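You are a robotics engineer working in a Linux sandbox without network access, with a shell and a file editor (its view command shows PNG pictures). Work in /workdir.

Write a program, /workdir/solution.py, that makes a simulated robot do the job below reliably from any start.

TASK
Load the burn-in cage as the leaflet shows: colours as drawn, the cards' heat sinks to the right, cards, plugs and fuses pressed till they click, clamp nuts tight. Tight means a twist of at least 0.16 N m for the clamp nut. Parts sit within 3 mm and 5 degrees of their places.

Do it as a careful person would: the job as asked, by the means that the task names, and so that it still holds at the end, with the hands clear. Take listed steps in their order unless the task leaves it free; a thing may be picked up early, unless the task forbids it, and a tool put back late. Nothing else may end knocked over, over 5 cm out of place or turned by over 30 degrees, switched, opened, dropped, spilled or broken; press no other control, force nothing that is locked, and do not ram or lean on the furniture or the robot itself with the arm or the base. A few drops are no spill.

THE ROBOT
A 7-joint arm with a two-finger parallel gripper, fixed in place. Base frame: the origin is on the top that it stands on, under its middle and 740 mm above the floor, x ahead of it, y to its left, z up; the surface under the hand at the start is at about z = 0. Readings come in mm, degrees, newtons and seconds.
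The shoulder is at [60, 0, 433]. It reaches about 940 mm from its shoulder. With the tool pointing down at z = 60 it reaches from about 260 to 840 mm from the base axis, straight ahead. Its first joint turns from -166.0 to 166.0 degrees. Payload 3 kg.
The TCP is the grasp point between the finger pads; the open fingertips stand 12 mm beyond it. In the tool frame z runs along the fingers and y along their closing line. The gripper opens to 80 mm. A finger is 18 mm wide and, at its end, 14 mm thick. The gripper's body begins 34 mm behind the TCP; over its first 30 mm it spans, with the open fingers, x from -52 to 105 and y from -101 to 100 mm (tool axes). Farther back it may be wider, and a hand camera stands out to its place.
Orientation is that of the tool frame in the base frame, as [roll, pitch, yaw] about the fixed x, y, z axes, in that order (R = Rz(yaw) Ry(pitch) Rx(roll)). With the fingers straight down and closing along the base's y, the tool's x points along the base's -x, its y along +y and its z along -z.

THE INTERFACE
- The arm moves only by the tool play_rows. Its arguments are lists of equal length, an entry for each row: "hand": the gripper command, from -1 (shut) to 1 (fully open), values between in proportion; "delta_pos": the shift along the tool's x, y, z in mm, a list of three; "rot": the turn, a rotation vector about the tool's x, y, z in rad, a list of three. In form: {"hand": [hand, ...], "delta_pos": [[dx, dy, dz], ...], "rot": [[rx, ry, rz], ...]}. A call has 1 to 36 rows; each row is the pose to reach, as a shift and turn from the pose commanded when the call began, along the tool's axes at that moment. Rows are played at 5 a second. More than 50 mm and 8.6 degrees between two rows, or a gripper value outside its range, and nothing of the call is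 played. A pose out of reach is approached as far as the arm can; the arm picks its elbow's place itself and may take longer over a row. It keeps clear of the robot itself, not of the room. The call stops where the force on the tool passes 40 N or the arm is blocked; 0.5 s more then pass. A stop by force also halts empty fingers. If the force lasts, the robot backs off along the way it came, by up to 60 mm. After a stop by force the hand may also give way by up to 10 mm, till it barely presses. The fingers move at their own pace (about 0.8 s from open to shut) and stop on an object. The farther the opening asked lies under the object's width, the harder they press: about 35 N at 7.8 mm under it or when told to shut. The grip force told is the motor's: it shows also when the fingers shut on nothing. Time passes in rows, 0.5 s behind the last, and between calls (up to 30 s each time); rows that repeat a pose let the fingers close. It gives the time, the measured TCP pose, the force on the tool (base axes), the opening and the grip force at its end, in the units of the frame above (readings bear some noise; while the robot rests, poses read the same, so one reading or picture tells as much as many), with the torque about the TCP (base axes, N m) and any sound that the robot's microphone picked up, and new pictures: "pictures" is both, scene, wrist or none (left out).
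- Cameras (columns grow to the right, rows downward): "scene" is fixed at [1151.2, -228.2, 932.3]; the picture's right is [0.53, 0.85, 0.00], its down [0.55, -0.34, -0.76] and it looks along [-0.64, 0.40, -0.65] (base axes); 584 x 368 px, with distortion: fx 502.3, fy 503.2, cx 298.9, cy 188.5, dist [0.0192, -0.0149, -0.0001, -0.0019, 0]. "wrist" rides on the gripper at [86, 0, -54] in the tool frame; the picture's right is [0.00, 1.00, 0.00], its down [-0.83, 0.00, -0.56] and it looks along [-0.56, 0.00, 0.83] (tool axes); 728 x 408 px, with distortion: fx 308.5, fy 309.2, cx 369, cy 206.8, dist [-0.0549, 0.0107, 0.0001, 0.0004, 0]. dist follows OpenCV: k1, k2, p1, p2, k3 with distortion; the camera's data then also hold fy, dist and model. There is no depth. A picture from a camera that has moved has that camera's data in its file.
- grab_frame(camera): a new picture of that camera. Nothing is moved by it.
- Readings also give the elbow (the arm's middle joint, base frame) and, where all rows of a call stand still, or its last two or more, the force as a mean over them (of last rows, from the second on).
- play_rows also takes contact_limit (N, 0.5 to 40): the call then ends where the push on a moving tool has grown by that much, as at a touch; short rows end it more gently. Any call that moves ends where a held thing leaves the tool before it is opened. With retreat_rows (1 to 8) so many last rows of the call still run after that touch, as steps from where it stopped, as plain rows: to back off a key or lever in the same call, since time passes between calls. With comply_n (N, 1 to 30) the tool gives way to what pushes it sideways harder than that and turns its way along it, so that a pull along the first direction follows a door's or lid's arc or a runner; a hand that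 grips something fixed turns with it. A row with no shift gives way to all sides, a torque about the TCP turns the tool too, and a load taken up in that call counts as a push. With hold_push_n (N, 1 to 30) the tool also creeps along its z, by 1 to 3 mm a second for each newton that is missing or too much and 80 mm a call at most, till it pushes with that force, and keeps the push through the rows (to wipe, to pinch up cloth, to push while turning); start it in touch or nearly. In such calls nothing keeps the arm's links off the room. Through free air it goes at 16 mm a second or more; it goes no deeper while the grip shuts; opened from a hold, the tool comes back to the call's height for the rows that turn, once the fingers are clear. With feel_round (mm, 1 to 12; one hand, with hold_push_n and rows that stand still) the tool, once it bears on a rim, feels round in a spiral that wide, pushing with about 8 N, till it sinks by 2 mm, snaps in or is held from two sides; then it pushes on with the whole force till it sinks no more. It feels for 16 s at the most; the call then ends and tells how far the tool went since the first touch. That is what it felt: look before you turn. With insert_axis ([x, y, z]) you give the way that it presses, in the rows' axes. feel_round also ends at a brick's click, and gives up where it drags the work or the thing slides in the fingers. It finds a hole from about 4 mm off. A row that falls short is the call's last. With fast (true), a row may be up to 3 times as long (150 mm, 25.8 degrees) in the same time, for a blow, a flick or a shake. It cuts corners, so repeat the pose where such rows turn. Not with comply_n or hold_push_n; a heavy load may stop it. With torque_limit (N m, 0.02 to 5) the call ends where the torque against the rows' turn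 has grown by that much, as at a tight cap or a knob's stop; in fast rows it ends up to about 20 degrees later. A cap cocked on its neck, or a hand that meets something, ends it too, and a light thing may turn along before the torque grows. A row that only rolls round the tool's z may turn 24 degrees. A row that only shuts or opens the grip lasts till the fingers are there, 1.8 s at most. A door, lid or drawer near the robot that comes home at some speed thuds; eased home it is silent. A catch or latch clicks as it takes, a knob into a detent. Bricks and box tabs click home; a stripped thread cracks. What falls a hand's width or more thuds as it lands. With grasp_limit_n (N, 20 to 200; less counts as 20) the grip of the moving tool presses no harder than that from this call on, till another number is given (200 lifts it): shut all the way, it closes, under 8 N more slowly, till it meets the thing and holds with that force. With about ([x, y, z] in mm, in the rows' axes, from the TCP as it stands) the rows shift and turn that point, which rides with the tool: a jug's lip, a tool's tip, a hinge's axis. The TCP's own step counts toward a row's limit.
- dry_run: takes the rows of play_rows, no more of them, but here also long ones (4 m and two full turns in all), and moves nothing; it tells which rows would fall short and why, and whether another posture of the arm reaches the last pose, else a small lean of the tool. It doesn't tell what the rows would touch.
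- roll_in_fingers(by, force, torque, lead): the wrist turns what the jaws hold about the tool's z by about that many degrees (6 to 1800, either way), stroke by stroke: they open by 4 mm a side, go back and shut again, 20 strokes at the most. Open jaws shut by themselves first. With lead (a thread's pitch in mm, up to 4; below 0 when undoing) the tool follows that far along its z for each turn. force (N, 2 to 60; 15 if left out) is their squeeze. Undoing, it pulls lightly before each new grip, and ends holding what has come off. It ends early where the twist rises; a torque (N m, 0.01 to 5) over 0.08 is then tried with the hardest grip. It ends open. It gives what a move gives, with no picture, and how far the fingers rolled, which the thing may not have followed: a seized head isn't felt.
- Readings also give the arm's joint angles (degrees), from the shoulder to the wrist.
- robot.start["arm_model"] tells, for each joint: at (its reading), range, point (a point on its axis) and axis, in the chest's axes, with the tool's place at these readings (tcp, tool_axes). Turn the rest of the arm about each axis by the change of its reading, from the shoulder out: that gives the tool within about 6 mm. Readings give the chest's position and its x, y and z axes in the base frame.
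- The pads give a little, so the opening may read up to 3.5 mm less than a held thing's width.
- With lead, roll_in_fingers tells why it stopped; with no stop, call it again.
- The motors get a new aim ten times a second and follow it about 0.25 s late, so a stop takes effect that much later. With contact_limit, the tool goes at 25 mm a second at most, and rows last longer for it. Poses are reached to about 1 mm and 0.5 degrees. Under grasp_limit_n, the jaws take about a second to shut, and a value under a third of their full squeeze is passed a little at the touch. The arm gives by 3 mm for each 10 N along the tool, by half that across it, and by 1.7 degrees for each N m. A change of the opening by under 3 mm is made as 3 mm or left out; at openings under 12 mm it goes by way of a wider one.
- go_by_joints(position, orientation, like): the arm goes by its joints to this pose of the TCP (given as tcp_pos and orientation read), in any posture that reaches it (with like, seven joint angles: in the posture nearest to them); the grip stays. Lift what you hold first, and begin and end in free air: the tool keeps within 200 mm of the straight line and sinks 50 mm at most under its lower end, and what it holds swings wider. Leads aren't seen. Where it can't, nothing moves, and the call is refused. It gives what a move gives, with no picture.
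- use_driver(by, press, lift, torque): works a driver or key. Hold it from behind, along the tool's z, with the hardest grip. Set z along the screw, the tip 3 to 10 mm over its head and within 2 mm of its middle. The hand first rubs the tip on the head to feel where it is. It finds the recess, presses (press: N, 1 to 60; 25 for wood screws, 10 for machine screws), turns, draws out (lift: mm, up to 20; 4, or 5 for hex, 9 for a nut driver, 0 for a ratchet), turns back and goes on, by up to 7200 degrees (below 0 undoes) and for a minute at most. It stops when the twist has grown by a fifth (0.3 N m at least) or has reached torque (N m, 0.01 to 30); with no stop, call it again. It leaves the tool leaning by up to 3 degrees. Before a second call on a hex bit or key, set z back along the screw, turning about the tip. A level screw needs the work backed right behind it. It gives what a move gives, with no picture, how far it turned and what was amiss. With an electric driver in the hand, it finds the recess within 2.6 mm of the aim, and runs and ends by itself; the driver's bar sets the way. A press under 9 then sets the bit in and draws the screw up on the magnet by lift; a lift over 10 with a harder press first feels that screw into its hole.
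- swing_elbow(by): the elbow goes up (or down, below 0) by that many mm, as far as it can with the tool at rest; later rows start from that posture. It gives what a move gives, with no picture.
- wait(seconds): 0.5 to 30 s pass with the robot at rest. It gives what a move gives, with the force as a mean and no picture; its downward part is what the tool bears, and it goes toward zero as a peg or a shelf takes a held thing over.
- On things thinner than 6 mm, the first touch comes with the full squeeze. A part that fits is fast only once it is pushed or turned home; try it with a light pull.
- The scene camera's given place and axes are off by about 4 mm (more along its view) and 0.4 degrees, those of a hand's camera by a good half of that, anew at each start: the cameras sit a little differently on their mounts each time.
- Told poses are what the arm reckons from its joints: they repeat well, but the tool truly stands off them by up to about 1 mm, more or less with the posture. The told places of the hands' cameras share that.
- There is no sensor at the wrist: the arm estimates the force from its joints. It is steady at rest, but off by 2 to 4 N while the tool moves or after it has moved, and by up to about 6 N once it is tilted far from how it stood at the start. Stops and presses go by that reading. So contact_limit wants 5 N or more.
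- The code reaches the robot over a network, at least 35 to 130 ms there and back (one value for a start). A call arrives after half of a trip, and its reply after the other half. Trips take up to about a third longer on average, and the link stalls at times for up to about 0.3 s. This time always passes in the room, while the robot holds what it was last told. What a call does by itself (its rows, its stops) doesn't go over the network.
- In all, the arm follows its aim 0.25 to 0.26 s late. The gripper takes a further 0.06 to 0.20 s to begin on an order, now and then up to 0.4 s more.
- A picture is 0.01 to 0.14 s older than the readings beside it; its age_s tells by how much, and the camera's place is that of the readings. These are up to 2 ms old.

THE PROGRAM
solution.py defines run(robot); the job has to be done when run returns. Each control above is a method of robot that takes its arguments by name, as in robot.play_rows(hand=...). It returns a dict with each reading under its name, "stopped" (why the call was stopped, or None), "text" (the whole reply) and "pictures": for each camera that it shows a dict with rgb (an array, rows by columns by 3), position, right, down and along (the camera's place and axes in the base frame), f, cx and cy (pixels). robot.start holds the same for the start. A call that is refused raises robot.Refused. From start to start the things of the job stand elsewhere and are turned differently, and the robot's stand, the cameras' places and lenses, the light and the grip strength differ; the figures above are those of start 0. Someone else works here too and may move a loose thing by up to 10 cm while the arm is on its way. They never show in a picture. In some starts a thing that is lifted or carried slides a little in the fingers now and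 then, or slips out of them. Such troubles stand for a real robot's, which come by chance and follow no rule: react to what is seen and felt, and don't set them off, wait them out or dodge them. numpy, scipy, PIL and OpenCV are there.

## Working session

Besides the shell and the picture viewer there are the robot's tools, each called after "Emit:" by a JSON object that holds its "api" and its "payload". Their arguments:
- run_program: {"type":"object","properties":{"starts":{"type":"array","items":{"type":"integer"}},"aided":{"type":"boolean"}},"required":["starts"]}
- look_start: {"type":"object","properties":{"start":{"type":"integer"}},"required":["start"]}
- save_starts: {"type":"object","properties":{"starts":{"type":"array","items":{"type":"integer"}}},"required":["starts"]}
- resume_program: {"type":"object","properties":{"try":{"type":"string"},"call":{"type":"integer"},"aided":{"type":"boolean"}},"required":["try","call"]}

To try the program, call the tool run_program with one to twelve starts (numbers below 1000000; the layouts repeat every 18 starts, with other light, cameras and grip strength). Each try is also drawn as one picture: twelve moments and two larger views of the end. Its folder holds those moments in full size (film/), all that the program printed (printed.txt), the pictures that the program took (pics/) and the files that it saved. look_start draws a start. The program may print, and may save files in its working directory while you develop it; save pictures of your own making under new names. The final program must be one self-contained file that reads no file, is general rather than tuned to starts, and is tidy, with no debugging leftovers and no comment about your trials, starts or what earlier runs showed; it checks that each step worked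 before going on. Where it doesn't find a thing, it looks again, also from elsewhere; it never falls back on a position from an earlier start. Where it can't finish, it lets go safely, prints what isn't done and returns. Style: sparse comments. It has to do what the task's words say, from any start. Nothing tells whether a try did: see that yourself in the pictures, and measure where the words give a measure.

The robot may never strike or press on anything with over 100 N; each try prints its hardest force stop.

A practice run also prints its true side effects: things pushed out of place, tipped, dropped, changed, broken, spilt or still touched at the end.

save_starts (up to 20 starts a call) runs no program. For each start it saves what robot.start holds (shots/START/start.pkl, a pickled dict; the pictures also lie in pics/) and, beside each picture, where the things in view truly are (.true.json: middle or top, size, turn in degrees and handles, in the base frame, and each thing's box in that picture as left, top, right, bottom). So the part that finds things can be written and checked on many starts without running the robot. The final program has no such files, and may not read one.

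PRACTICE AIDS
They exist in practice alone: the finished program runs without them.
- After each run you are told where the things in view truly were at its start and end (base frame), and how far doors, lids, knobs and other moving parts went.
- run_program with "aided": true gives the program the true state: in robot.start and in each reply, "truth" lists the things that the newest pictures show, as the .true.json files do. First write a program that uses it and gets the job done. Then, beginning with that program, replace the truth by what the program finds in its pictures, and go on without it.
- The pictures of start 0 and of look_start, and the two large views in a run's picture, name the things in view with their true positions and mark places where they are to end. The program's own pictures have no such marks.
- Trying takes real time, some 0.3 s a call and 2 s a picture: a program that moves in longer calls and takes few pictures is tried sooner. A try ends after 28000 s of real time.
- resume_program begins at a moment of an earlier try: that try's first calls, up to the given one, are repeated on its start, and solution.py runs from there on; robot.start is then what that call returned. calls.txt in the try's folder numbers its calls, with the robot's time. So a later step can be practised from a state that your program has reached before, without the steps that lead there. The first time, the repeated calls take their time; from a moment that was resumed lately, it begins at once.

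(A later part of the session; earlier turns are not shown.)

```bash
cd /workdir && ls -la . src runs && cat src/a_geometry.py src/b_vision.py src/c_body.py
```

```text
.:
total 116
drwxr-xr-x  8 agent agent  4096 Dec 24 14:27 .
drwxr-xr-x 22 root  root   4096 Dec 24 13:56 ..
-rw-r--r--  1 agent agent  2638 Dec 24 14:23 dev.py
-rw-r--r--  1 agent agent   814 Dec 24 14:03 e1.py
-rw-r--r--  1 agent agent   878 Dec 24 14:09 e2.py
-rw-r--r--  1 agent agent  1308 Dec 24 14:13 e3.py
-rw-r--r--  1 agent agent  1432 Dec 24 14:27 e4.py
-rw-r--r--  1 agent agent  1706 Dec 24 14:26 k1.py
-rw-r--r--  1 agent agent  3038 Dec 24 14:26 kits.pkl
-rw-r--r--  1 agent agent  2563 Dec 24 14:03 lib0.py
-rw-r--r--  1 agent agent  1461 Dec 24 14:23 m1.py
-rw-r--r--  1 agent agent  3667 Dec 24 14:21 m2.py
-rw-r--r--  1 agent agent   526 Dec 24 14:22 m3.py
-rw-r--r--  1 agent agent  1782 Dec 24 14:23 m4.py
-rw-r--r--  1 agent agent   974 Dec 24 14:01 mont.py
drwxr-xr-x  2 agent agent  4096 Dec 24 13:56 pics
drwxr-xr-x  7 agent agent  4096 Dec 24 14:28 runs
drwxr-xr-x 20 agent agent  4096 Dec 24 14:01 shots
-rw-r--r--  1 agent agent 22127 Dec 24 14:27 solution.py
drwxr-xr-x  2 agent agent  4096 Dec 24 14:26 src
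drwxr-xr-x  3 agent agent  4096 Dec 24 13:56 start0
-rw-r--r--  1 agent agent  2383 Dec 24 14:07 tools.py
drwxr-xr-x  2 agent agent  4096 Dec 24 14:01 v
-rw-r--r--  1 agent agent  2907 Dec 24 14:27 x_arm.py

runs:
total 28
drwxr-xr-x 7 agent agent 4096 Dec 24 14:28 .
drwxr-xr-x 8 agent agent 4096 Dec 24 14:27 ..
drwxr-xr-x 3 agent agent 4096 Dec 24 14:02 002_start2
drwxr-xr-x 4 agent agent 4096 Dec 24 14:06 003_start0
drwxr-xr-x 4 agent agent 4096 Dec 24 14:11 004_start1
drwxr-xr-x 4 agent agent 4096 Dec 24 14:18 005_start0
drwxr-xr-x 4 agent agent 4096 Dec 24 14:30 006_start1

src:
total 32
drwxr-xr-x 2 agent agent  4096 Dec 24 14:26 .
drwxr-xr-x 8 agent agent  4096 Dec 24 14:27 ..
-rw-r--r-- 1 agent agent  2098 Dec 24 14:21 a_geometry.py
-rw-r--r-- 1 agent agent 10124 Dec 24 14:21 b_vision.py
-rw-r--r-- 1 agent agent  5566 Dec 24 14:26 c_body.py
"""Loads the burn-in cage as its leaflet shows: guides, cards, plugs, fuses, bar, nuts.

Lengths are in mm, angles in degrees. Poses are 4 x 4 matrices. The kit frame lies on the
table under the middle of the cage's board: x to the right, y toward the leaflet, z up.
"""
import itertools

import cv2
import numpy as np
from scipy.spatial.transform import Rotation

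X, Y, Z = np.eye(3)


# ---------------------------------------------------------------- poses

def shift(x=0.0, y=0.0, z=0.0):
    T = np.eye(4)
    T[:3, 3] = x, y, z
    return T


def twist(vector):
    """A turn given as a rotation vector in degrees."""
    T = np.eye(4)
    T[:3, :3] = cv2.Rodrigues(np.radians(np.asarray(vector, float)))[0]
    return T


def turn(axis, degrees):
    return twist(axis * degrees)


def nudge(six):
    return shift(*six[:3]) @ twist(six[3:6])


def inverse(T):
    out = np.eye(4)
    out[:3, :3] = T[:3, :3].T
    out[:3, 3] = -T[:3, :3].T @ T[:3, 3]
    return out


def apply(T, points):
    return np.asarray(points, float) @ T[:3, :3].T + T[:3, 3]


def rotation_of(T):
    return np.degrees(Rotation.from_matrix(T[:3, :3]).as_rotvec())


def heading(vector):
    return float(np.degrees(np.arctan2(vector[1], vector[0])))


def wrap(angle, period=360.0):
    return (angle + period / 2) % period - period / 2


def unit(v):
    return v / (np.linalg.norm(v, axis=-1, keepdims=True) + 1e-12)


def norm(v):
    return float(np.linalg.norm(v))


def gap(A, B):
    """Distance and angle between two poses."""
    return norm(A[:3, 3] - B[:3, 3]), norm(rotation_of(inverse(A) @ B))


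def blend(A, B, t):
    T = A @ twist(rotation_of(inverse(A) @ B) * t)
    T[:3, 3] = A[:3, 3] + (B[:3, 3] - A[:3, 3]) * t
    return T


def tool_pose(reading):
    T = shift(*reading["tcp_pos"])
    T[:3, :3] = Rotation.from_euler("xyz", reading["orientation"], degrees=True).as_matrix()
    return T


def hand_down(point, yaw, lean=0.0):
    """Fingers down, the camera looking toward yaw; a lean above 0 lowers the camera's side."""
    return shift(*point) @ turn(Z, yaw) @ turn(Y, 180.0 - lean)


# ---------------------------------------------------------------- pictures and model fitting

class View:
    """A picture with its camera's pose in the frame that the caller works in."""

    def __init__(self, picture, pose, tool=None, opening=80.0):
        self.rgb = picture["rgb"].astype(np.float32)
        self.pose, self.tool, self.opening = pose, tool, opening
        self.focal = np.array([picture["f"], picture.get("fy", picture["f"])], float)
        self.centre = np.array([picture["cx"], picture["cy"]], float)
        self.dist = np.array(picture.get("dist", np.zeros(5)), float)
        self.size = np.array(self.rgb.shape[1::-1])
        self.maps = {}
        self.free = np.ones(self.rgb.shape[:2], np.uint8)
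        if tool is not None:
            self.hide_fingers()

    @staticmethod
    def told_pose(picture):
        u, _, v = np.linalg.svd(np.array([picture[k] for k in ("right", "down", "along")], float).T)
        T = shift(*picture["position"])
        T[:3, :3] = u @ v
        return T

    def hide_fingers(self):
        half = self.opening / 2
        pad = [(x, half + y, z) for x in (-10, 10) for y in (-1, 15.5) for z in (-8, 13)]
        shank = [(x, half + y, z) for x in (-12, 12) for y, z in ((8, -7), (16, -7), (12, -35), (28, -22), (28, -35))]
        for part, side in itertools.product((pad, shank), (1, -1)):
            uv = self.project(apply(self.tool, np.array(part) * (1, side, 1)))
            cv2.fillConvexPoly(self.free, cv2.convexHull(np.round(uv).astype(np.int32)), 0)

    def project(self, points, pose=None):
        pose = self.pose if pose is None else pose
        q = (np.asarray(points, float) - pose[:3, 3]) @ pose[:3, :3]
        x, y = (np.clip(q[..., k] / np.maximum(q[..., 2], 1.0), -2.5, 2.5) for k in (0, 1))
        k1, k2, p1, p2, k3 = self.dist
        r2 = x * x + y * y
        g = 1 + r2 * (k1 + r2 * (k2 + r2 * k3))
        u = x * g + 2 * p1 * x * y + p2 * (r2 + 2 * x * x)
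        v = y * g + p1 * (r2 + 2 * y * y) + 2 * p2 * x * y
        return np.stack([u, v], -1) * self.focal + self.centre

    def on_plane(self, uv, z):
        """Where the rays of these pixels meet the level z."""
        K = np.array([[self.focal[0], 0, self.centre[0]], [0, self.focal[1], self.centre[1]], [0, 0, 1]])
        flat = cv2.undistortPoints(np.asarray(uv, float).reshape(-1, 1, 2), K, self.dist).reshape(-1, 2)
        rays = np.c_[flat, np.ones(len(flat))] @ self.pose[:3, :3].T
        return self.pose[:3, 3] + rays * (z - self.pose[2, 3]) / np.minimum(rays[:, 2:], -1e-3)

    def shows(self, uv, margin=3):
        inside = np.all((uv >= margin) & (uv <= self.size - 1 - margin), -1)
        ij = np.clip(np.round(uv), 0, self.size - 1).astype(int)
        return inside & (self.free[ij[..., 1], ij[..., 0]] > 0)

    def map(self, name):
        """A grey picture in which things of this kind stand out bright."""
        if name not in self.maps:
            self.maps[name] = np.ascontiguousarray(self.rgb @ np.array(CONTRASTS[name], np.float32))
        return self.maps[name]


CONTRASTS = {
    "dark": (0.6, -1.0, 0.0), "green": (-0.9, 1.0, 0.0), "hole": (-0.2, -0.2, -0.2), "light": (0.4, 0.0, 0.3),
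    "red": (0.8, -0.9, 0.0), "yellow": (0.45, 0.35, -0.9), "blue": (-0.45, -0.45, 0.9),
}


def sample(image, uv):
    uv = np.asarray(uv, np.float32)
    grid = uv.reshape(-1, uv.shape[-2], 2)
    out = cv2.remap(image, grid, None, cv2.INTER_LINEAR, borderMode=cv2.BORDER_REPLICATE)
    return out.reshape(uv.shape[:-1] + image.shape[2:])


def rectangle(x, y, half_x, half_y):
    return [(x - half_x, y - half_y), (x + half_x, y - half_y), (x + half_x, y + half_y), (x - half_x, y + half_y)]


def circle(x, y, radius, sides=12):
    return [(x + radius * np.cos(a), y + radius * np.sin(a)) for a in np.arange(sides) * 2 * np.pi / sides]


class Shape:
    """Convex prisms whose faces carry the name of the contrast that they show in."""

    def __init__(self):
        self.corners = np.zeros((0, 3))
        self.faces, self.tints, self.edges, self.solids = [], [], [], []

    def add(self, outline, z0, z1, top=None, sides=None, bottom=None, solid=True, pose=np.eye(4)):
        n, c, f = len(outline), len(self.corners), len(self.faces)
        points = [(x, y, z) for z in (z0, z1) for x, y in outline]
        self.corners = np.vstack([self.corners, apply(pose, points)])
        for i in range(n):
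            j = (i + 1) % n
            self.faces.append((c + i, c + j, c + n + j))
            self.edges += [(c + i, c + j, f + i, f + n + 1), (c + n + i, c + n + j, f + i, f + n),
                           (c + j, c + n + j, f + i, f + j)]
        self.faces += [(c + n, c + n + 1, c + n + 2), (c + 2, c + 1, c)]
        self.tints += [sides] * n + [top, bottom]
        if solid:
            self.solids.append(slice(f, f + n + 2))
        return self

    def planes(self, corners):
        a, b, c = corners[np.array(self.faces).T]
        normals = unit(np.cross(b - a, c - a))
        return normals, np.sum(normals * a, 1)

    def hides(self, corners, points, eye):
        normals, offsets = self.planes(corners)
        hidden = np.zeros(len(points), bool)
        for part in self.solids:
            depth = offsets[part] - 0.15 - points @ normals[part].T
            rate = (eye - points) @ normals[part].T
            t = depth / np.where(np.abs(rate) < 1e-9, 1e-9, rate)
            enter = np.where(rate < 0, t, 0).max(1).clip(0)
            hidden |= enter < np.where(rate >= 0, t, 1).min(1).clip(None, 1)
        return hidden

    def outline(self, corners, view, eye_pose, spacing):
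        """Points on the borders of the tinted faces that face the camera."""
        eye = eye_pose[:3, 3]
        normals, offsets = self.planes(corners)
        facing = normals @ eye - offsets > 0
        pixels = view.project(corners, eye_pose)
        found = []
        for i, j, f, g in self.edges:
            for a, b in ((f, g), (g, f)):
                if facing[a] and self.tints[a] and not (facing[b] and self.tints[b] == self.tints[a]):
                    count = int(np.clip(norm(pixels[i] - pixels[j]) / spacing, 1, 40))
                    out = unit(normals[b] - normals[a] * (normals[a] @ normals[b]))
                    found += [(i, j, t, out, self.tints[a]) for t in (np.arange(count) + 1) / (count + 1)]
        return [np.array(column) for column in zip(*found)]


class Edges:
    """The model's border points in one view, matched with the picture's edges."""

    def __init__(self, shape, corners, view, eye_pose, reach, blockers=(), spacing=4.0):
        self.view, self.expected, self.count = view, 0, 0
        found = shape.outline(corners, view, eye_pose, spacing)
        if not found:
            return
        self.i, self.j, self.t, out, tint = found
        points = self.points(corners)
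        uv = view.project(points, eye_pose)
        along = unit(view.project(points + 0.3 * unit(corners[self.j] - corners[self.i]), eye_pose) - uv)
        normal = along[:, ::-1] * (1, -1)
        normal *= np.sign(np.sum(normal * (view.project(points + 0.3 * out, eye_pose) - uv), 1))[:, None]
        seen = view.shows(uv + 2 * normal) & view.shows(uv - 2 * normal)
        for other, its_corners in [(shape, corners), *blockers]:
            seen &= ~other.hides(its_corners, points, eye_pose[:3, 3])
        steps = np.arange(-reach - 1.5, reach + 1.6, 0.5)
        lines = uv[:, None] + steps[:, None] * normal[:, None]
        profile = np.zeros(lines.shape[:2], np.float32)
        for name in set(tint):
            mine = tint == name
            profile[mine] = sum(sample(view.map(name), lines[mine] + s * along[mine, None]) for s in (-1, 0, 1)) / 3
        fall = profile[:, :-4] - profile[:, 4:]
        steps, rows = steps[2:-2], np.arange(len(uv))
        peaks = (fall[:, 1:-1] >= fall[:, :-2]) & (fall[:, 1:-1] > fall[:, 2:])
        best = np.argmax(peaks * fall[:, 1:-1] / (1 + (steps[1:-1] / reach) ** 2), 1) + 1
        a, b, c = (fall[rows, best + k] for k in (-1, 0, 1))
        offset = steps[best] + 0.25 * np.clip((a - c) / np.minimum(a - 2 * b + c, -1e-6), -1, 1)
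        keep = seen & peaks[rows, best - 1] & (b > 4)
        self.expected, self.count = int(seen.sum()), int(keep.sum())
        self.i, self.j, self.t, self.normal = self.i[keep], self.j[keep], self.t[keep], normal[keep]
        self.target = (uv + offset[:, None] * normal)[keep]
        self.weight = np.clip(b[keep] / 18, 0, 1)

    def points(self, corners):
        return corners[self.i] + self.t[:, None] * (corners[self.j] - corners[self.i])

    def misses(self, corners, eye_pose):
        return np.sum((self.view.project(self.points(corners), eye_pose) - self.target) * self.normal, 1)


def fit(shape, views, state, spread, reaches, blockers=()):
    """Fits numbers x, which are about 0 within spread, to the views' edges.

    state(x) gives the shape's corners and the views' camera poses. Returns x and the share of
    the model's visible border that lies on an edge.
    """
    spread = np.asarray(spread, float)
    x, share = np.zeros(len(spread)), 0.0
    for reach in reaches:
        corners, eyes = state(x)
        matches = [Edges(shape, corners, v, eye, reach, blockers) for v, eye in zip(views, eyes)]
        if sum(m.count for m in matches) < 8:
            return x, 0.0

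        def misses(x):
            corners, eyes = state(x)
            return np.concatenate([m.misses(corners, eye) for m, eye in zip(matches, eyes) if m.count])

        strength = np.concatenate([m.weight for m in matches if m.count])
        r = misses(x)
        J = np.stack([(misses(x + 0.01 * e) - r) / 0.01 for e in np.eye(len(x))], 1)
        step = np.zeros(len(x))
        for scale in np.geomspace(reach, max(0.15 * reach, 0.5), 5):
            w = strength / (1 + ((r + J @ step) / scale) ** 2) ** 2 / max(1.0, scale)
            step = -np.linalg.solve((J.T * w) @ J + np.diag(spread ** -2), (J.T * w) @ r + x / spread ** 2)
        x = x + step
        share = float(np.sum(np.abs(r + J @ step) < 1.0) / max(sum(m.expected for m in matches), 1))
    return x, share


# ---------------------------------------------------------------- the arm's kinematics and room

LINKS = [(0, 0, 0), (0, 0, -90), (0, 316, 90), (82.5, 0, 90), (-82.5, 384, -90), (0, 0, 90), (88, 0, 90)]
TOOL = shift(z=207.0) @ turn(Z, 135.0)
READ_SIGN = np.array([1, 1, 1, -1, 1, -1, 1])
READ_ZERO = np.array([0, 0, 0, 0, 0, 180, 45])
LINK_BOXES = [(1, (-55, -194, -55), (55, 55, 115)), (2, (-55, -55, -121), (130, 105, 55)),
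              (3, (-130, -55, -55), (55, 120, 105)), (4, (-55, -55, -265), (55, 75, -130)),
              (4, (-50, 30, -150), (50, 128, 52)), (5, (-48, -51, -44), (132, 80, 56))]


def link_frames(joints):
    """The frames of the seven joints and of the tool, from the shoulder, for joint readings."""
    T, frames = np.eye(4), []
    for (a, d, alpha), q in zip(LINKS, np.radians(READ_ZERO + READ_SIGN * np.asarray(joints))):
        c, s, ca, sa = np.cos(q), np.sin(q), np.cos(np.radians(alpha)), np.sin(np.radians(alpha))
        T = T @ np.array([[c, -s, 0, a], [s * ca, c * ca, -sa, -sa * d], [s * sa, c * sa, ca, ca * d], [0, 0, 0, 1]])
        frames.append(T)
    return frames + [T @ TOOL]


def postures(tool, limits, step=1.0):
    """Joint readings that reach a tool pose given from the shoulder, swept over the last joint."""
    last = tool @ inverse(TOOL)
    q7 = np.radians(READ_ZERO[6] + np.arange(limits[6, 0], limits[6, 1], step))
    x6 = np.outer(np.cos(q7), last[:3, 0]) - np.outer(np.sin(q7), last[:3, 1])
    y6 = np.tile(-last[:3, 2], (len(q7), 1))
    z6 = np.cross(x6, y6)
    wrist = last[:3, 3] - 88 * x6
    upper, fore, span = np.hypot(316, 82.5), np.hypot(384, 82.5), np.linalg.norm(wrist, axis=1)
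    found = []
    with np.errstate(invalid="ignore"):
        bend = np.arccos((upper ** 2 + fore ** 2 - span ** 2) / (2 * upper * fore))
        q4 = np.arctan2(316, 82.5) + np.arctan2(384, 82.5) + bend - 2 * np.pi
        slant = np.arccos((fore ** 2 + span ** 2 - upper ** 2) / (2 * fore * span)) + np.arctan2(82.5, 384)
        wx, wy = np.sum(wrist * x6, 1), np.sum(wrist * y6, 1)
        for side in (1, -1):
            q6 = np.arctan2(wx, wy) + side * np.arccos(span * np.cos(slant) / np.hypot(wx, wy))
            z5 = np.sin(q6)[:, None] * x6 + np.cos(q6)[:, None] * y6
            x5 = np.cos(q6)[:, None] * x6 - np.sin(q6)[:, None] * y6
            x4 = unit(z5 * np.sum(wrist * z5, 1)[:, None] - wrist)
            z4 = np.cross(x4, z5)
            q5 = np.arctan2(-np.sum(x5 * z4, 1), np.sum(x5 * x4, 1))
            z3 = np.sin(q4)[:, None] * x4 + np.cos(q4)[:, None] * z5
            x3 = np.cos(q4)[:, None] * x4 - np.sin(q4)[:, None] * z5
            for flip in (1, -1):
                q1, q2 = np.arctan2(flip * z3[:, 1], flip * z3[:, 0]), flip * np.arccos(z3[:, 2])
                z2 = np.c_[-np.sin(q1), np.cos(q1), 0 * q1]
                q3 = np.arctan2(np.sum(x3 * z2, 1), np.sum(x3 * np.cross(z2, z3), 1))
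                found.append(np.degrees(np.c_[q1, q2, q3, q4, q5, q6, q7]))
        joints = (np.vstack(found) - READ_ZERO) * READ_SIGN
        joints[:, 5] = wrap(joints[:, 5])
        return joints[np.all((joints >= limits[:, 0]) & (joints <= limits[:, 1]), 1)]


def box(low, high, pose=np.eye(4)):
    """A box as its pose with the half sizes in the last row."""
    low, high = np.array(low, float), np.array(high, float)
    B = pose @ shift(*(low + high) / 2)
    B[3, :3] = np.abs(high - low) / 2
    return B


def carry(T, boxes):
    boxes = np.array(boxes, float).reshape(-1, 4, 4)
    out = boxes.copy()
    out[:, :3] = T[:3, :3] @ boxes[:, :3]
    out[:, :3, 3] += T[:3, 3]
    return out


def clearance(first, second):
    """The least distance between two sets of boxes, by separating axes."""
    if not len(first) or not len(second):
        return 999.0
    A, B = first[:, None], second[None]
    R = np.swapaxes(A[..., :3, :3], -1, -2) @ B[..., :3, :3]
    t = np.einsum("...ji,...j->...i", A[..., :3, :3], B[..., :3, 3] - A[..., :3, 3])
    a, b = np.broadcast_arrays(A[..., 3, :3], B[..., 3, :3])
    S = np.abs(R)
    along_a = np.abs(t) - a - np.einsum("...ij,...j->...i", S, b)
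    along_b = np.abs(np.einsum("...ij,...i->...j", R, t)) - b - np.einsum("...ij,...i->...j", S, a)
    apart = np.maximum(along_a.max(-1), along_b.max(-1))
    near = apart < 40
    if near.any():
        R, S, t, a, b = R[near], S[near], t[near], a[near], b[near]
        p, q = [1, 2, 0], [2, 0, 1]
        across = (np.abs(t[:, q, None] * R[:, p] - t[:, p, None] * R[:, q])
                  - a[:, p, None] * S[:, q] - a[:, q, None] * S[:, p]
                  - b[:, None, p] * S[:, :, q] - b[:, None, q] * S[:, :, p] - 1e-3)
        apart[near] = np.maximum(apart[near], (across / np.sqrt(np.maximum(1 - R * R, 1e-4))).max((1, 2)))
    return float(apart.min())


def finger_boxes(opening):
    h = opening / 2
    parts = [((-9, h, -7), (9, h + 14.5, 10)), ((-7, h, 10), (7, h + 14.5, 12)),
             ((-10, h + 8, -15), (10, h + 21, -7)), ((-11, h + 12, -35), (11, h + 27, -15))]
    return np.array([box(np.multiply(low, (1, s, 1)), np.multiply(high, (1, s, 1))) for low, high in parts for s in (1, -1)])


HAND_BOXES = np.array([
    box((-19, -101, -44), (19, 101, -34)), box((-23, -103, -70), (23, 103, -44)), box((-29, -103, -118), (29, 103, -70)),
    box((-53, -17, -84), (-23, 17, -45)), box((-14, -14, -14), (14, 14, 14), shift(95, 0, -67) @ turn(Y, -34)),
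    box((25, -7, -103), (85, 7, -70)), box((-46, -96, -165), (46, 96, -115))])


def arm_boxes(frames):
    return np.array([box(low, high, frames[k]) for k, low, high in LINK_BOXES])
```

```bash
cd /workdir && cat x_arm.py e4.py dev.py m2.py mont.py
```

```text
import pickle
LOG=[]
def brief(r):
    t=r['text'].split('\n'); keep=[l for l in t if not l.startswith(('chest','elbow','joints allow','tcp_pos','orientation'))]
    return '; '.join(keep)
class Arm:
    def __init__(s,robot,kit):
        s.robot,s.reading,s.kit=robot,robot.start,kit
        s.limits=np.array(robot.start['arm_model']['range']) if 'arm_model' in robot.start else np.array([[-164.0, 164.0], [-99.0, 99.0], [-164.0, 164.0], [6.0, 174.0], [-164.0, 164.0], [-33.0, 179.0], [-209.0, 119.0]])
        s.aim=s.pose; s.width=80. if s.reading['grip_force']<2 else 0.; s.trim=np.eye(4)
    @property
    def pose(s): return inverse(s.kit)@tool_pose(s.reading)
    def note(s,r,tag=''):
        s.reading=r
        if r['stopped']: s.aim=s.pose; s.trim=np.eye(4)
        P=s.pose
        print(tag,P[:3,3].round(2),'err',(P[:3,3]-(s.aim@inverse(s.trim))[:3,3]).round(2),rotation_of(P@inverse(s.aim@inverse(s.trim))).round(2),brief(r))
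        return r
    def play(s,poses,tag='',**kw):
        rows=[inverse(s.aim)@p for p in poses]
        r=s.robot.play_rows(hand=[float(s.width/40-1)]*len(rows),delta_pos=[p[:3,3].tolist() for p in rows],rot=[np.radians(rotation_of(p)).tolist() for p in rows],**kw)
        s.aim=poses[-1]
        return s.note(r,tag)
    def line(s,T,step=30,hold=1,tag='line',**kw):
        T=T@s.trim; d,a=gap(s.aim,T); n=int(max(1,np.ceil(d/step),np.ceil(a/7)))
        return s.play([blend(s.aim,T,(k+1)/n) for k in range(n)]+[T]*hold,tag,**kw)
    def settle(s,T,n=2):
        for k in range(n):
            s.trim=s.trim@inverse(s.pose)@T
            s.line(T,tag='settle')
    def grip(s,w,**kw):
        s.width=w; return s.play([s.aim],'grip',**kw)
    def travel(s,T):
        B=s.kit@T; Q=postures(inverse(shift(60,0,433))@B,s.limits); q0=np.array(s.reading['joint angles'])
        m=np.minimum(Q-s.limits[:,0],s.limits[:,1]-Q)
        el=np.array([link_frames(q)[3][2,3] for q in Q])
        cost=np.sum(np.clip(15-m,0,None)**2,1)+.02*np.sum(Q[:,[2,4]]**2,1)*.2-el*.3+.002*np.sum((Q-q0)**2,1)
        q=Q[np.argmin(cost)]; print('want',q.round(1))
        r=s.robot.go_by_joints(position=B[:3,3].tolist(),orientation=Rotation.from_matrix(B[:3,:3]).as_euler('xyz',degrees=True).tolist(),like=q.tolist())
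        s.aim=T; s.trim=np.eye(4); return s.note(r,'travel')
    def shot(s,name=''):
        pic=s.robot.grab_frame(camera='wrist')['pictures']['wrist']; r=s.reading
        LOG.append(dict(pic=pic,name=name,tcp=r['tcp_pos'],ori=r['orientation'],q=r['joint angles'],opening=r['opening'],truth=r.get('truth')))
        pickle.dump(LOG,open('log.pkl','wb'))
    def truth(s,name):
        r=s.robot.grab_frame(camera='scene')
        for t in r.get('truth',[]):
            if name in t['name']: print('   TRUE',t['name'],apply(inverse(s.kit),t['centre']).round(1),t['yaw'],t['tilt'],t['foot_top_z'])
np.set_printoptions(suppress=True,precision=2,linewidth=200)
def run(robot):
    a=Arm(robot,shift(354.6,286.5,0))
    for y0,y1 in ((96.3,-5),(152.3,79)):
        a.travel(hand_down((-257.7,y0,180),0)); a.grip(26)
        T=hand_down((-257.7,y0,75),0); a.line(T); a.settle(T); a.shot()
        T=hand_down((-257.7,y0,60),0); a.line(T,5,contact_limit=8); a.settle(T,1)
        a.grip(0); a.shot()
        a.line(hand_down((-257.7,y0,200),0))
        a.travel(hand_down((0,y1,200),0)); 
        T=hand_down((0,y1,112),0); a.line(T); a.settle(T); a.shot()
        a.line(hand_down((0,y1,95),0),2,contact_limit=8)
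        a.line(hand_down((0,y1,82),0),2,contact_limit=8)
        a.grip(26); a.line(hand_down((0,y1,200),0)); a.shot(); a.truth('guide')
    for x0,x1 in ((-172.7,-80),):
        a.travel(hand_down((x0,18.3,200),90)); a.grip(24)
        T=hand_down((x0,18.3,110),90); a.line(T); a.settle(T); a.shot()
        T=hand_down((x0,18.3,86),90); a.line(T,5,contact_limit=8); a.settle(T,1)
        a.grip(0); a.shot()
        a.line(hand_down((x0,18.3,130),90),10)
        a.line(hand_down((x0,18.3,230),90))
        a.travel(hand_down((x1,37,230),90))
        T=hand_down((x1,37,156),90); a.line(T); a.settle(T); a.shot()
        a.line(hand_down((x1,37,135),90),2,contact_limit=8)
        a.line(hand_down((x1,37,105),90),2,contact_limit=8)
        a.line(hand_down((x1,37,98),90),1,contact_limit=30)
        a.grip(19); a.line(hand_down((x1,37,200),90)); a.shot(); a.truth('red driver')
import glob, pickle, json, sys, time
for _f in sorted(glob.glob('/workdir/src/*.py')): exec(compile(open(_f).read(),_f,'exec'))
def load(run, frame=np.eye(4), corr=np.zeros(6)):
    out=[]
    for r in pickle.load(open(glob.glob(f'/workdir/runs/{run}*/log.pkl')[0],'rb')):
        tool=tool_pose(dict(tcp_pos=r['tcp'],orientation=r['ori']))
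        out.append(View(r['pic'],inverse(frame)@View.told_pose(r['pic'])@nudge(corr),inverse(frame)@tool,r['opening']))
    return out
def draw(view,items,scale=2,crop=None,gamma=.75,wire=False):
    im=(255*(view.rgb[...,::-1]/255.)**gamma).astype(np.uint8)
    o=np.zeros(2)
    if crop is not None:
        if len(crop)==2: 
            c=np.round(view.project(np.array(crop[0],float))).astype(int); h=crop[1]
            c=np.clip(c,h,view.size-h); crop=(c[0]-h,c[1]-h,c[0]+h,c[1]+h)
        im=im[crop[1]:crop[3],crop[0]:crop[2]]; o=np.array(crop[:2])
    im=cv2.resize(im,None,fx=scale,fy=scale,interpolation=cv2.INTER_CUBIC)
    for shape,c in items:
        if c.shape==(4,4): c=apply(c,shape.corners)
        if wire:
            P=np.concatenate([np.linspace(c[i],c[j],int(2+norm(c[i]-c[j])*1.0)) for i,j,_,_ in shape.edges])
        else:
            f=shape.outline(c,view,view.pose,2.)
            if not f: continue
            P=c[f[0]]+f[2][:,None]*(c[f[1]]-c[f[0]])
        P=P[~shape.hides(c,P,view.pose[:3,3])]
        for p in (view.project(P)-o+.5)*scale-.5: cv2.circle(im,tuple(np.round(p*4).astype(int)),3,(255,0,255),-1,cv2.LINE_AA,2)
    return im
def tile(ims,cols,out='v/a.png'):
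    h=max(i.shape[0] for i in ims); w=max(i.shape[1] for i in ims); rows=(len(ims)+cols-1)//cols
    M=np.zeros((rows*h,cols*w,3),np.uint8)
    for k,i in enumerate(ims): M[k//cols*h:k//cols*h+i.shape[0],k%cols*w:k%cols*w+i.shape[1]]=i
    cv2.imwrite('/workdir/'+out,M)
def tri(obs):
    A=np.zeros((3,3)); b=np.zeros(3)
    for v,uv in obs:
        d=unit(v.on_plane([uv],v.pose[2,3]-100)[0]-v.pose[:3,3]); M=np.eye(3)-np.outer(d,d); A+=M; b+=M@v.pose[:3,3]
    P=np.linalg.solve(A,b)
    return P.round(1),[np.round(v.project(P)-uv,1) for v,uv in obs]
np.set_printoptions(suppress=True,precision=2,linewidth=180)
MOUNT0=shift(86,0,-54)@twist([-26.8,-26.8,87.1])
def load2(run, frame=np.eye(4), corr=np.zeros(6), fine=False):
    out=[]
    for r in pickle.load(open(glob.glob(f'/workdir/runs/{run}*/log.pkl')[0],'rb')):
        tool=tool_pose(dict(tcp_pos=r['tcp'],orientation=r['ori']))
        if fine: tool[:3,:3]=View.told_pose(r['pic'])[:3,:3]@MOUNT0[:3,:3].T
        out.append(View(r['pic'],inverse(frame)@tool@MOUNT0@nudge(corr),inverse(frame)@tool,r['opening']))
    return out
from dev import *
corr=np.array([-1.6,1.9,-1.46,-.1,-.35,-.04]); K=shift(253.71,286.81,0)
V=load('005',K,corr); W=load('003',K,corr)
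def shapefit(build,g,views,reaches=(8,6,4,3,2,2),spread=3):
    names=list(g); g0=np.array(list(g.values()),float)
    S=build(*g0); c0=S.corners; D=[(build(*(g0+e*.1)).corners-c0)*10 for e in np.eye(len(g0))]
    st=lambda x:(c0+sum(d*v for d,v in zip(D,x)),[v.pose for v in views])
    x,sh=fit(S,views,st,[spread]*len(g0),reaches)
    print({n:round(float(v),2) for n,v in zip(names,g0+x)},round(sh,2))
    return S,st(x)[0]
if __name__=='__main__':
    ims=[]
    def handles(x,y,hx,hy,z0,z1,p):
        s=Shape()
        for k,c in enumerate(['blue','yellow','blue','red','yellow','red']): s.add(rectangle(x+p*k,y,hx,hy),z0,z1,c,c)
        return s
    vs=[V[14],V[15],W[15],W[17],W[5]]
    m=shapefit(handles,dict(x=-353,y=18,hx=6,hy=20,z0=76,z1=90,p=36),vs); ims+=[draw(v,[m],2,((-200,18,70),130)) for v in vs[:2]]
    def guides(x,y,y2,hx,hy,z,d,r):
        s=Shape()
        for yy in (y,y2):
            s.add(rectangle(x,yy,hx,hy),8,z,'light')
            for e in(-1,1): s.add(circle(x+e*d,yy,r),z-1,z,'hole',solid=False)
        return s
    vs=[V[18],V[15],W[15],W[17],W[16],W[7]]
    m=shapefit(guides,dict(x=-257,y=96,y2=152,hx=112,hy=6,z=58,d=104,r=3),vs); ims+=[draw(v,[m],2,((-170,120,58),130)) for v in vs[:1]]
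    def bar(x,y,hx,hy,z,d,r):
        s=Shape().add(rectangle(x,y,hx,hy),16,z,'light')
        for e in(-1,1): s.add(circle(x+e*d,y,r),z-1,z,'hole',solid=False)
        return s
    vs=[V[23],V[24],V[25],W[12],W[13],W[14],V[0]]
    m=shapefit(bar,dict(x=261,y=70,hx=120,hy=9,z=24,d=110,r=3),vs); ims+=[draw(v,[m],2,((170,70,24),130)) for v in vs[2:3]]
    def nut(x,y,r,z0,z1,rh):
        return Shape().add(circle(x,y,r,24),z0,z1,'dark','dark').add(circle(x,y,rh),z1-1,z1,'hole',solid=False)
    vs=[V[19],W[3],W[14],V[0],V[25]]
    m=shapefit(nut,dict(x=268,y=173,r=12,z0=8,z1=20,rh=2.5),vs); ims+=[draw(v,[m],4,((268,173,15),65)) for v in vs[:1]]
    def plug(x,y,hx,hy,z0,z1):
        return Shape().add(rectangle(x,y,hx,hy),z0,z1,'yellow','yellow')
    vs=[V[20],W[12],W[14],V[25],V[0],V[24]]
    m=shapefit(plug,dict(x=226,y=-10,hx=8,hy=12,z0=28,z1=38),vs); ims+=[draw(v,[m],4,((226,-10,25),65)) for v in vs[:1]]
    tile(ims,3)
    def T(n,*o): print(n,*tri([(v,np.array([a,b])/2-.25) for v,a,b in o]))
    T('post top L',(W[5],1170,420),(W[7],783,1300-816),(W[15],242,319),(W[17],347,1100-816))
    T('post sh L',(W[5],1135,419),(W[7],779,1240-816),(W[15],282,323),(W[17],393,1067-816))
    T('pin FL',(W[5],1025,311),(W[7],587,1100-816),(W[9],1153,517),(W[15],378,243),(W[17],637,869-816))
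    T('pin BL',(W[5],1027,527),(W[7],945,1103-816),(W[15],378,447))
    T('stand',(W[7],150,1197-816),(W[15],310,10)); T('stand2',(W[7],269,1115-816),(W[15],362,62),(W[9],1341,319))
    T('leaf BL',(W[1],1126,25),(W[4],1166,1011-816),(W[7],1410,897-816),(W[17],295,1255-816))
    T('leaf BR',(W[2],477,917-816),(W[3],442,275),(W[1],85,114),(W[14],1166,1284-816))
    T('mat FR',(W[13],616,517),(W[14],235,1498-816),(W[12],605,1535-816))
    T('mat BR',(W[14],931,1507-816),(W[12],1276,1527-816),(W[3],37,124))
    T('draw1',(W[1],219,126),(W[2],633,931-816),(W[3],616,291),(W[4],147,1115-816))
    T('draw2',(W[1],427,103),(W[2],865,913-816),(W[3],883,272),(W[4],380,1094-816))
    T('draw3',(W[1],419,271),(W[2],877,1085-816),(W[3],910,469),(W[4],340,1288-816))
    T('draw4',(W[1],207,289),(W[2],635,1100-816),(W[3],608,486),(W[4],81,1302-816))
    print(W[15].on_plane(np.array([[1024,668],[1020,70],[1325,5],[1247,62],[1418,100],[1422,700]])/2,8),W[15].on_plane(np.array([[1325,5],[310,10]])/2,100))
import sys, cv2, numpy as np
def mont(files, cols, scale=1, out='v/m.png', crop=None):
    ims=[]
    for f in files:
        im=cv2.imread(f)
        if crop: im=im[crop[1]:crop[3],crop[0]:crop[2]]
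        im=cv2.resize(im,None,fx=scale,fy=scale,interpolation=cv2.INTER_CUBIC if scale>1 else cv2.INTER_AREA)
        ims.append(im)
    h=max(i.shape[0] for i in ims); w=max(i.shape[1] for i in ims)
    rows=(len(ims)+cols-1)//cols
    M=np.zeros((rows*h,cols*w,3),np.uint8)
    for k,i in enumerate(ims):
        M[k//cols*h:k//cols*h+i.shape[0],k%cols*w:k%cols*w+i.shape[1]]=i
    cv2.imwrite(out,M)
if __name__=='__main__':
    import argparse
    p=argparse.ArgumentParser(); p.add_argument('files',nargs='+'); p.add_argument('-c',type=int,default=2); p.add_argument('-s',type=float,default=1); p.add_argument('-o',default='v/m.png'); p.add_argument('-r',default=None)
    a=p.parse_args()
    mont(a.files,a.c,a.s,a.o,[int(x) for x in a.r.split(',')] if a.r else None)
```

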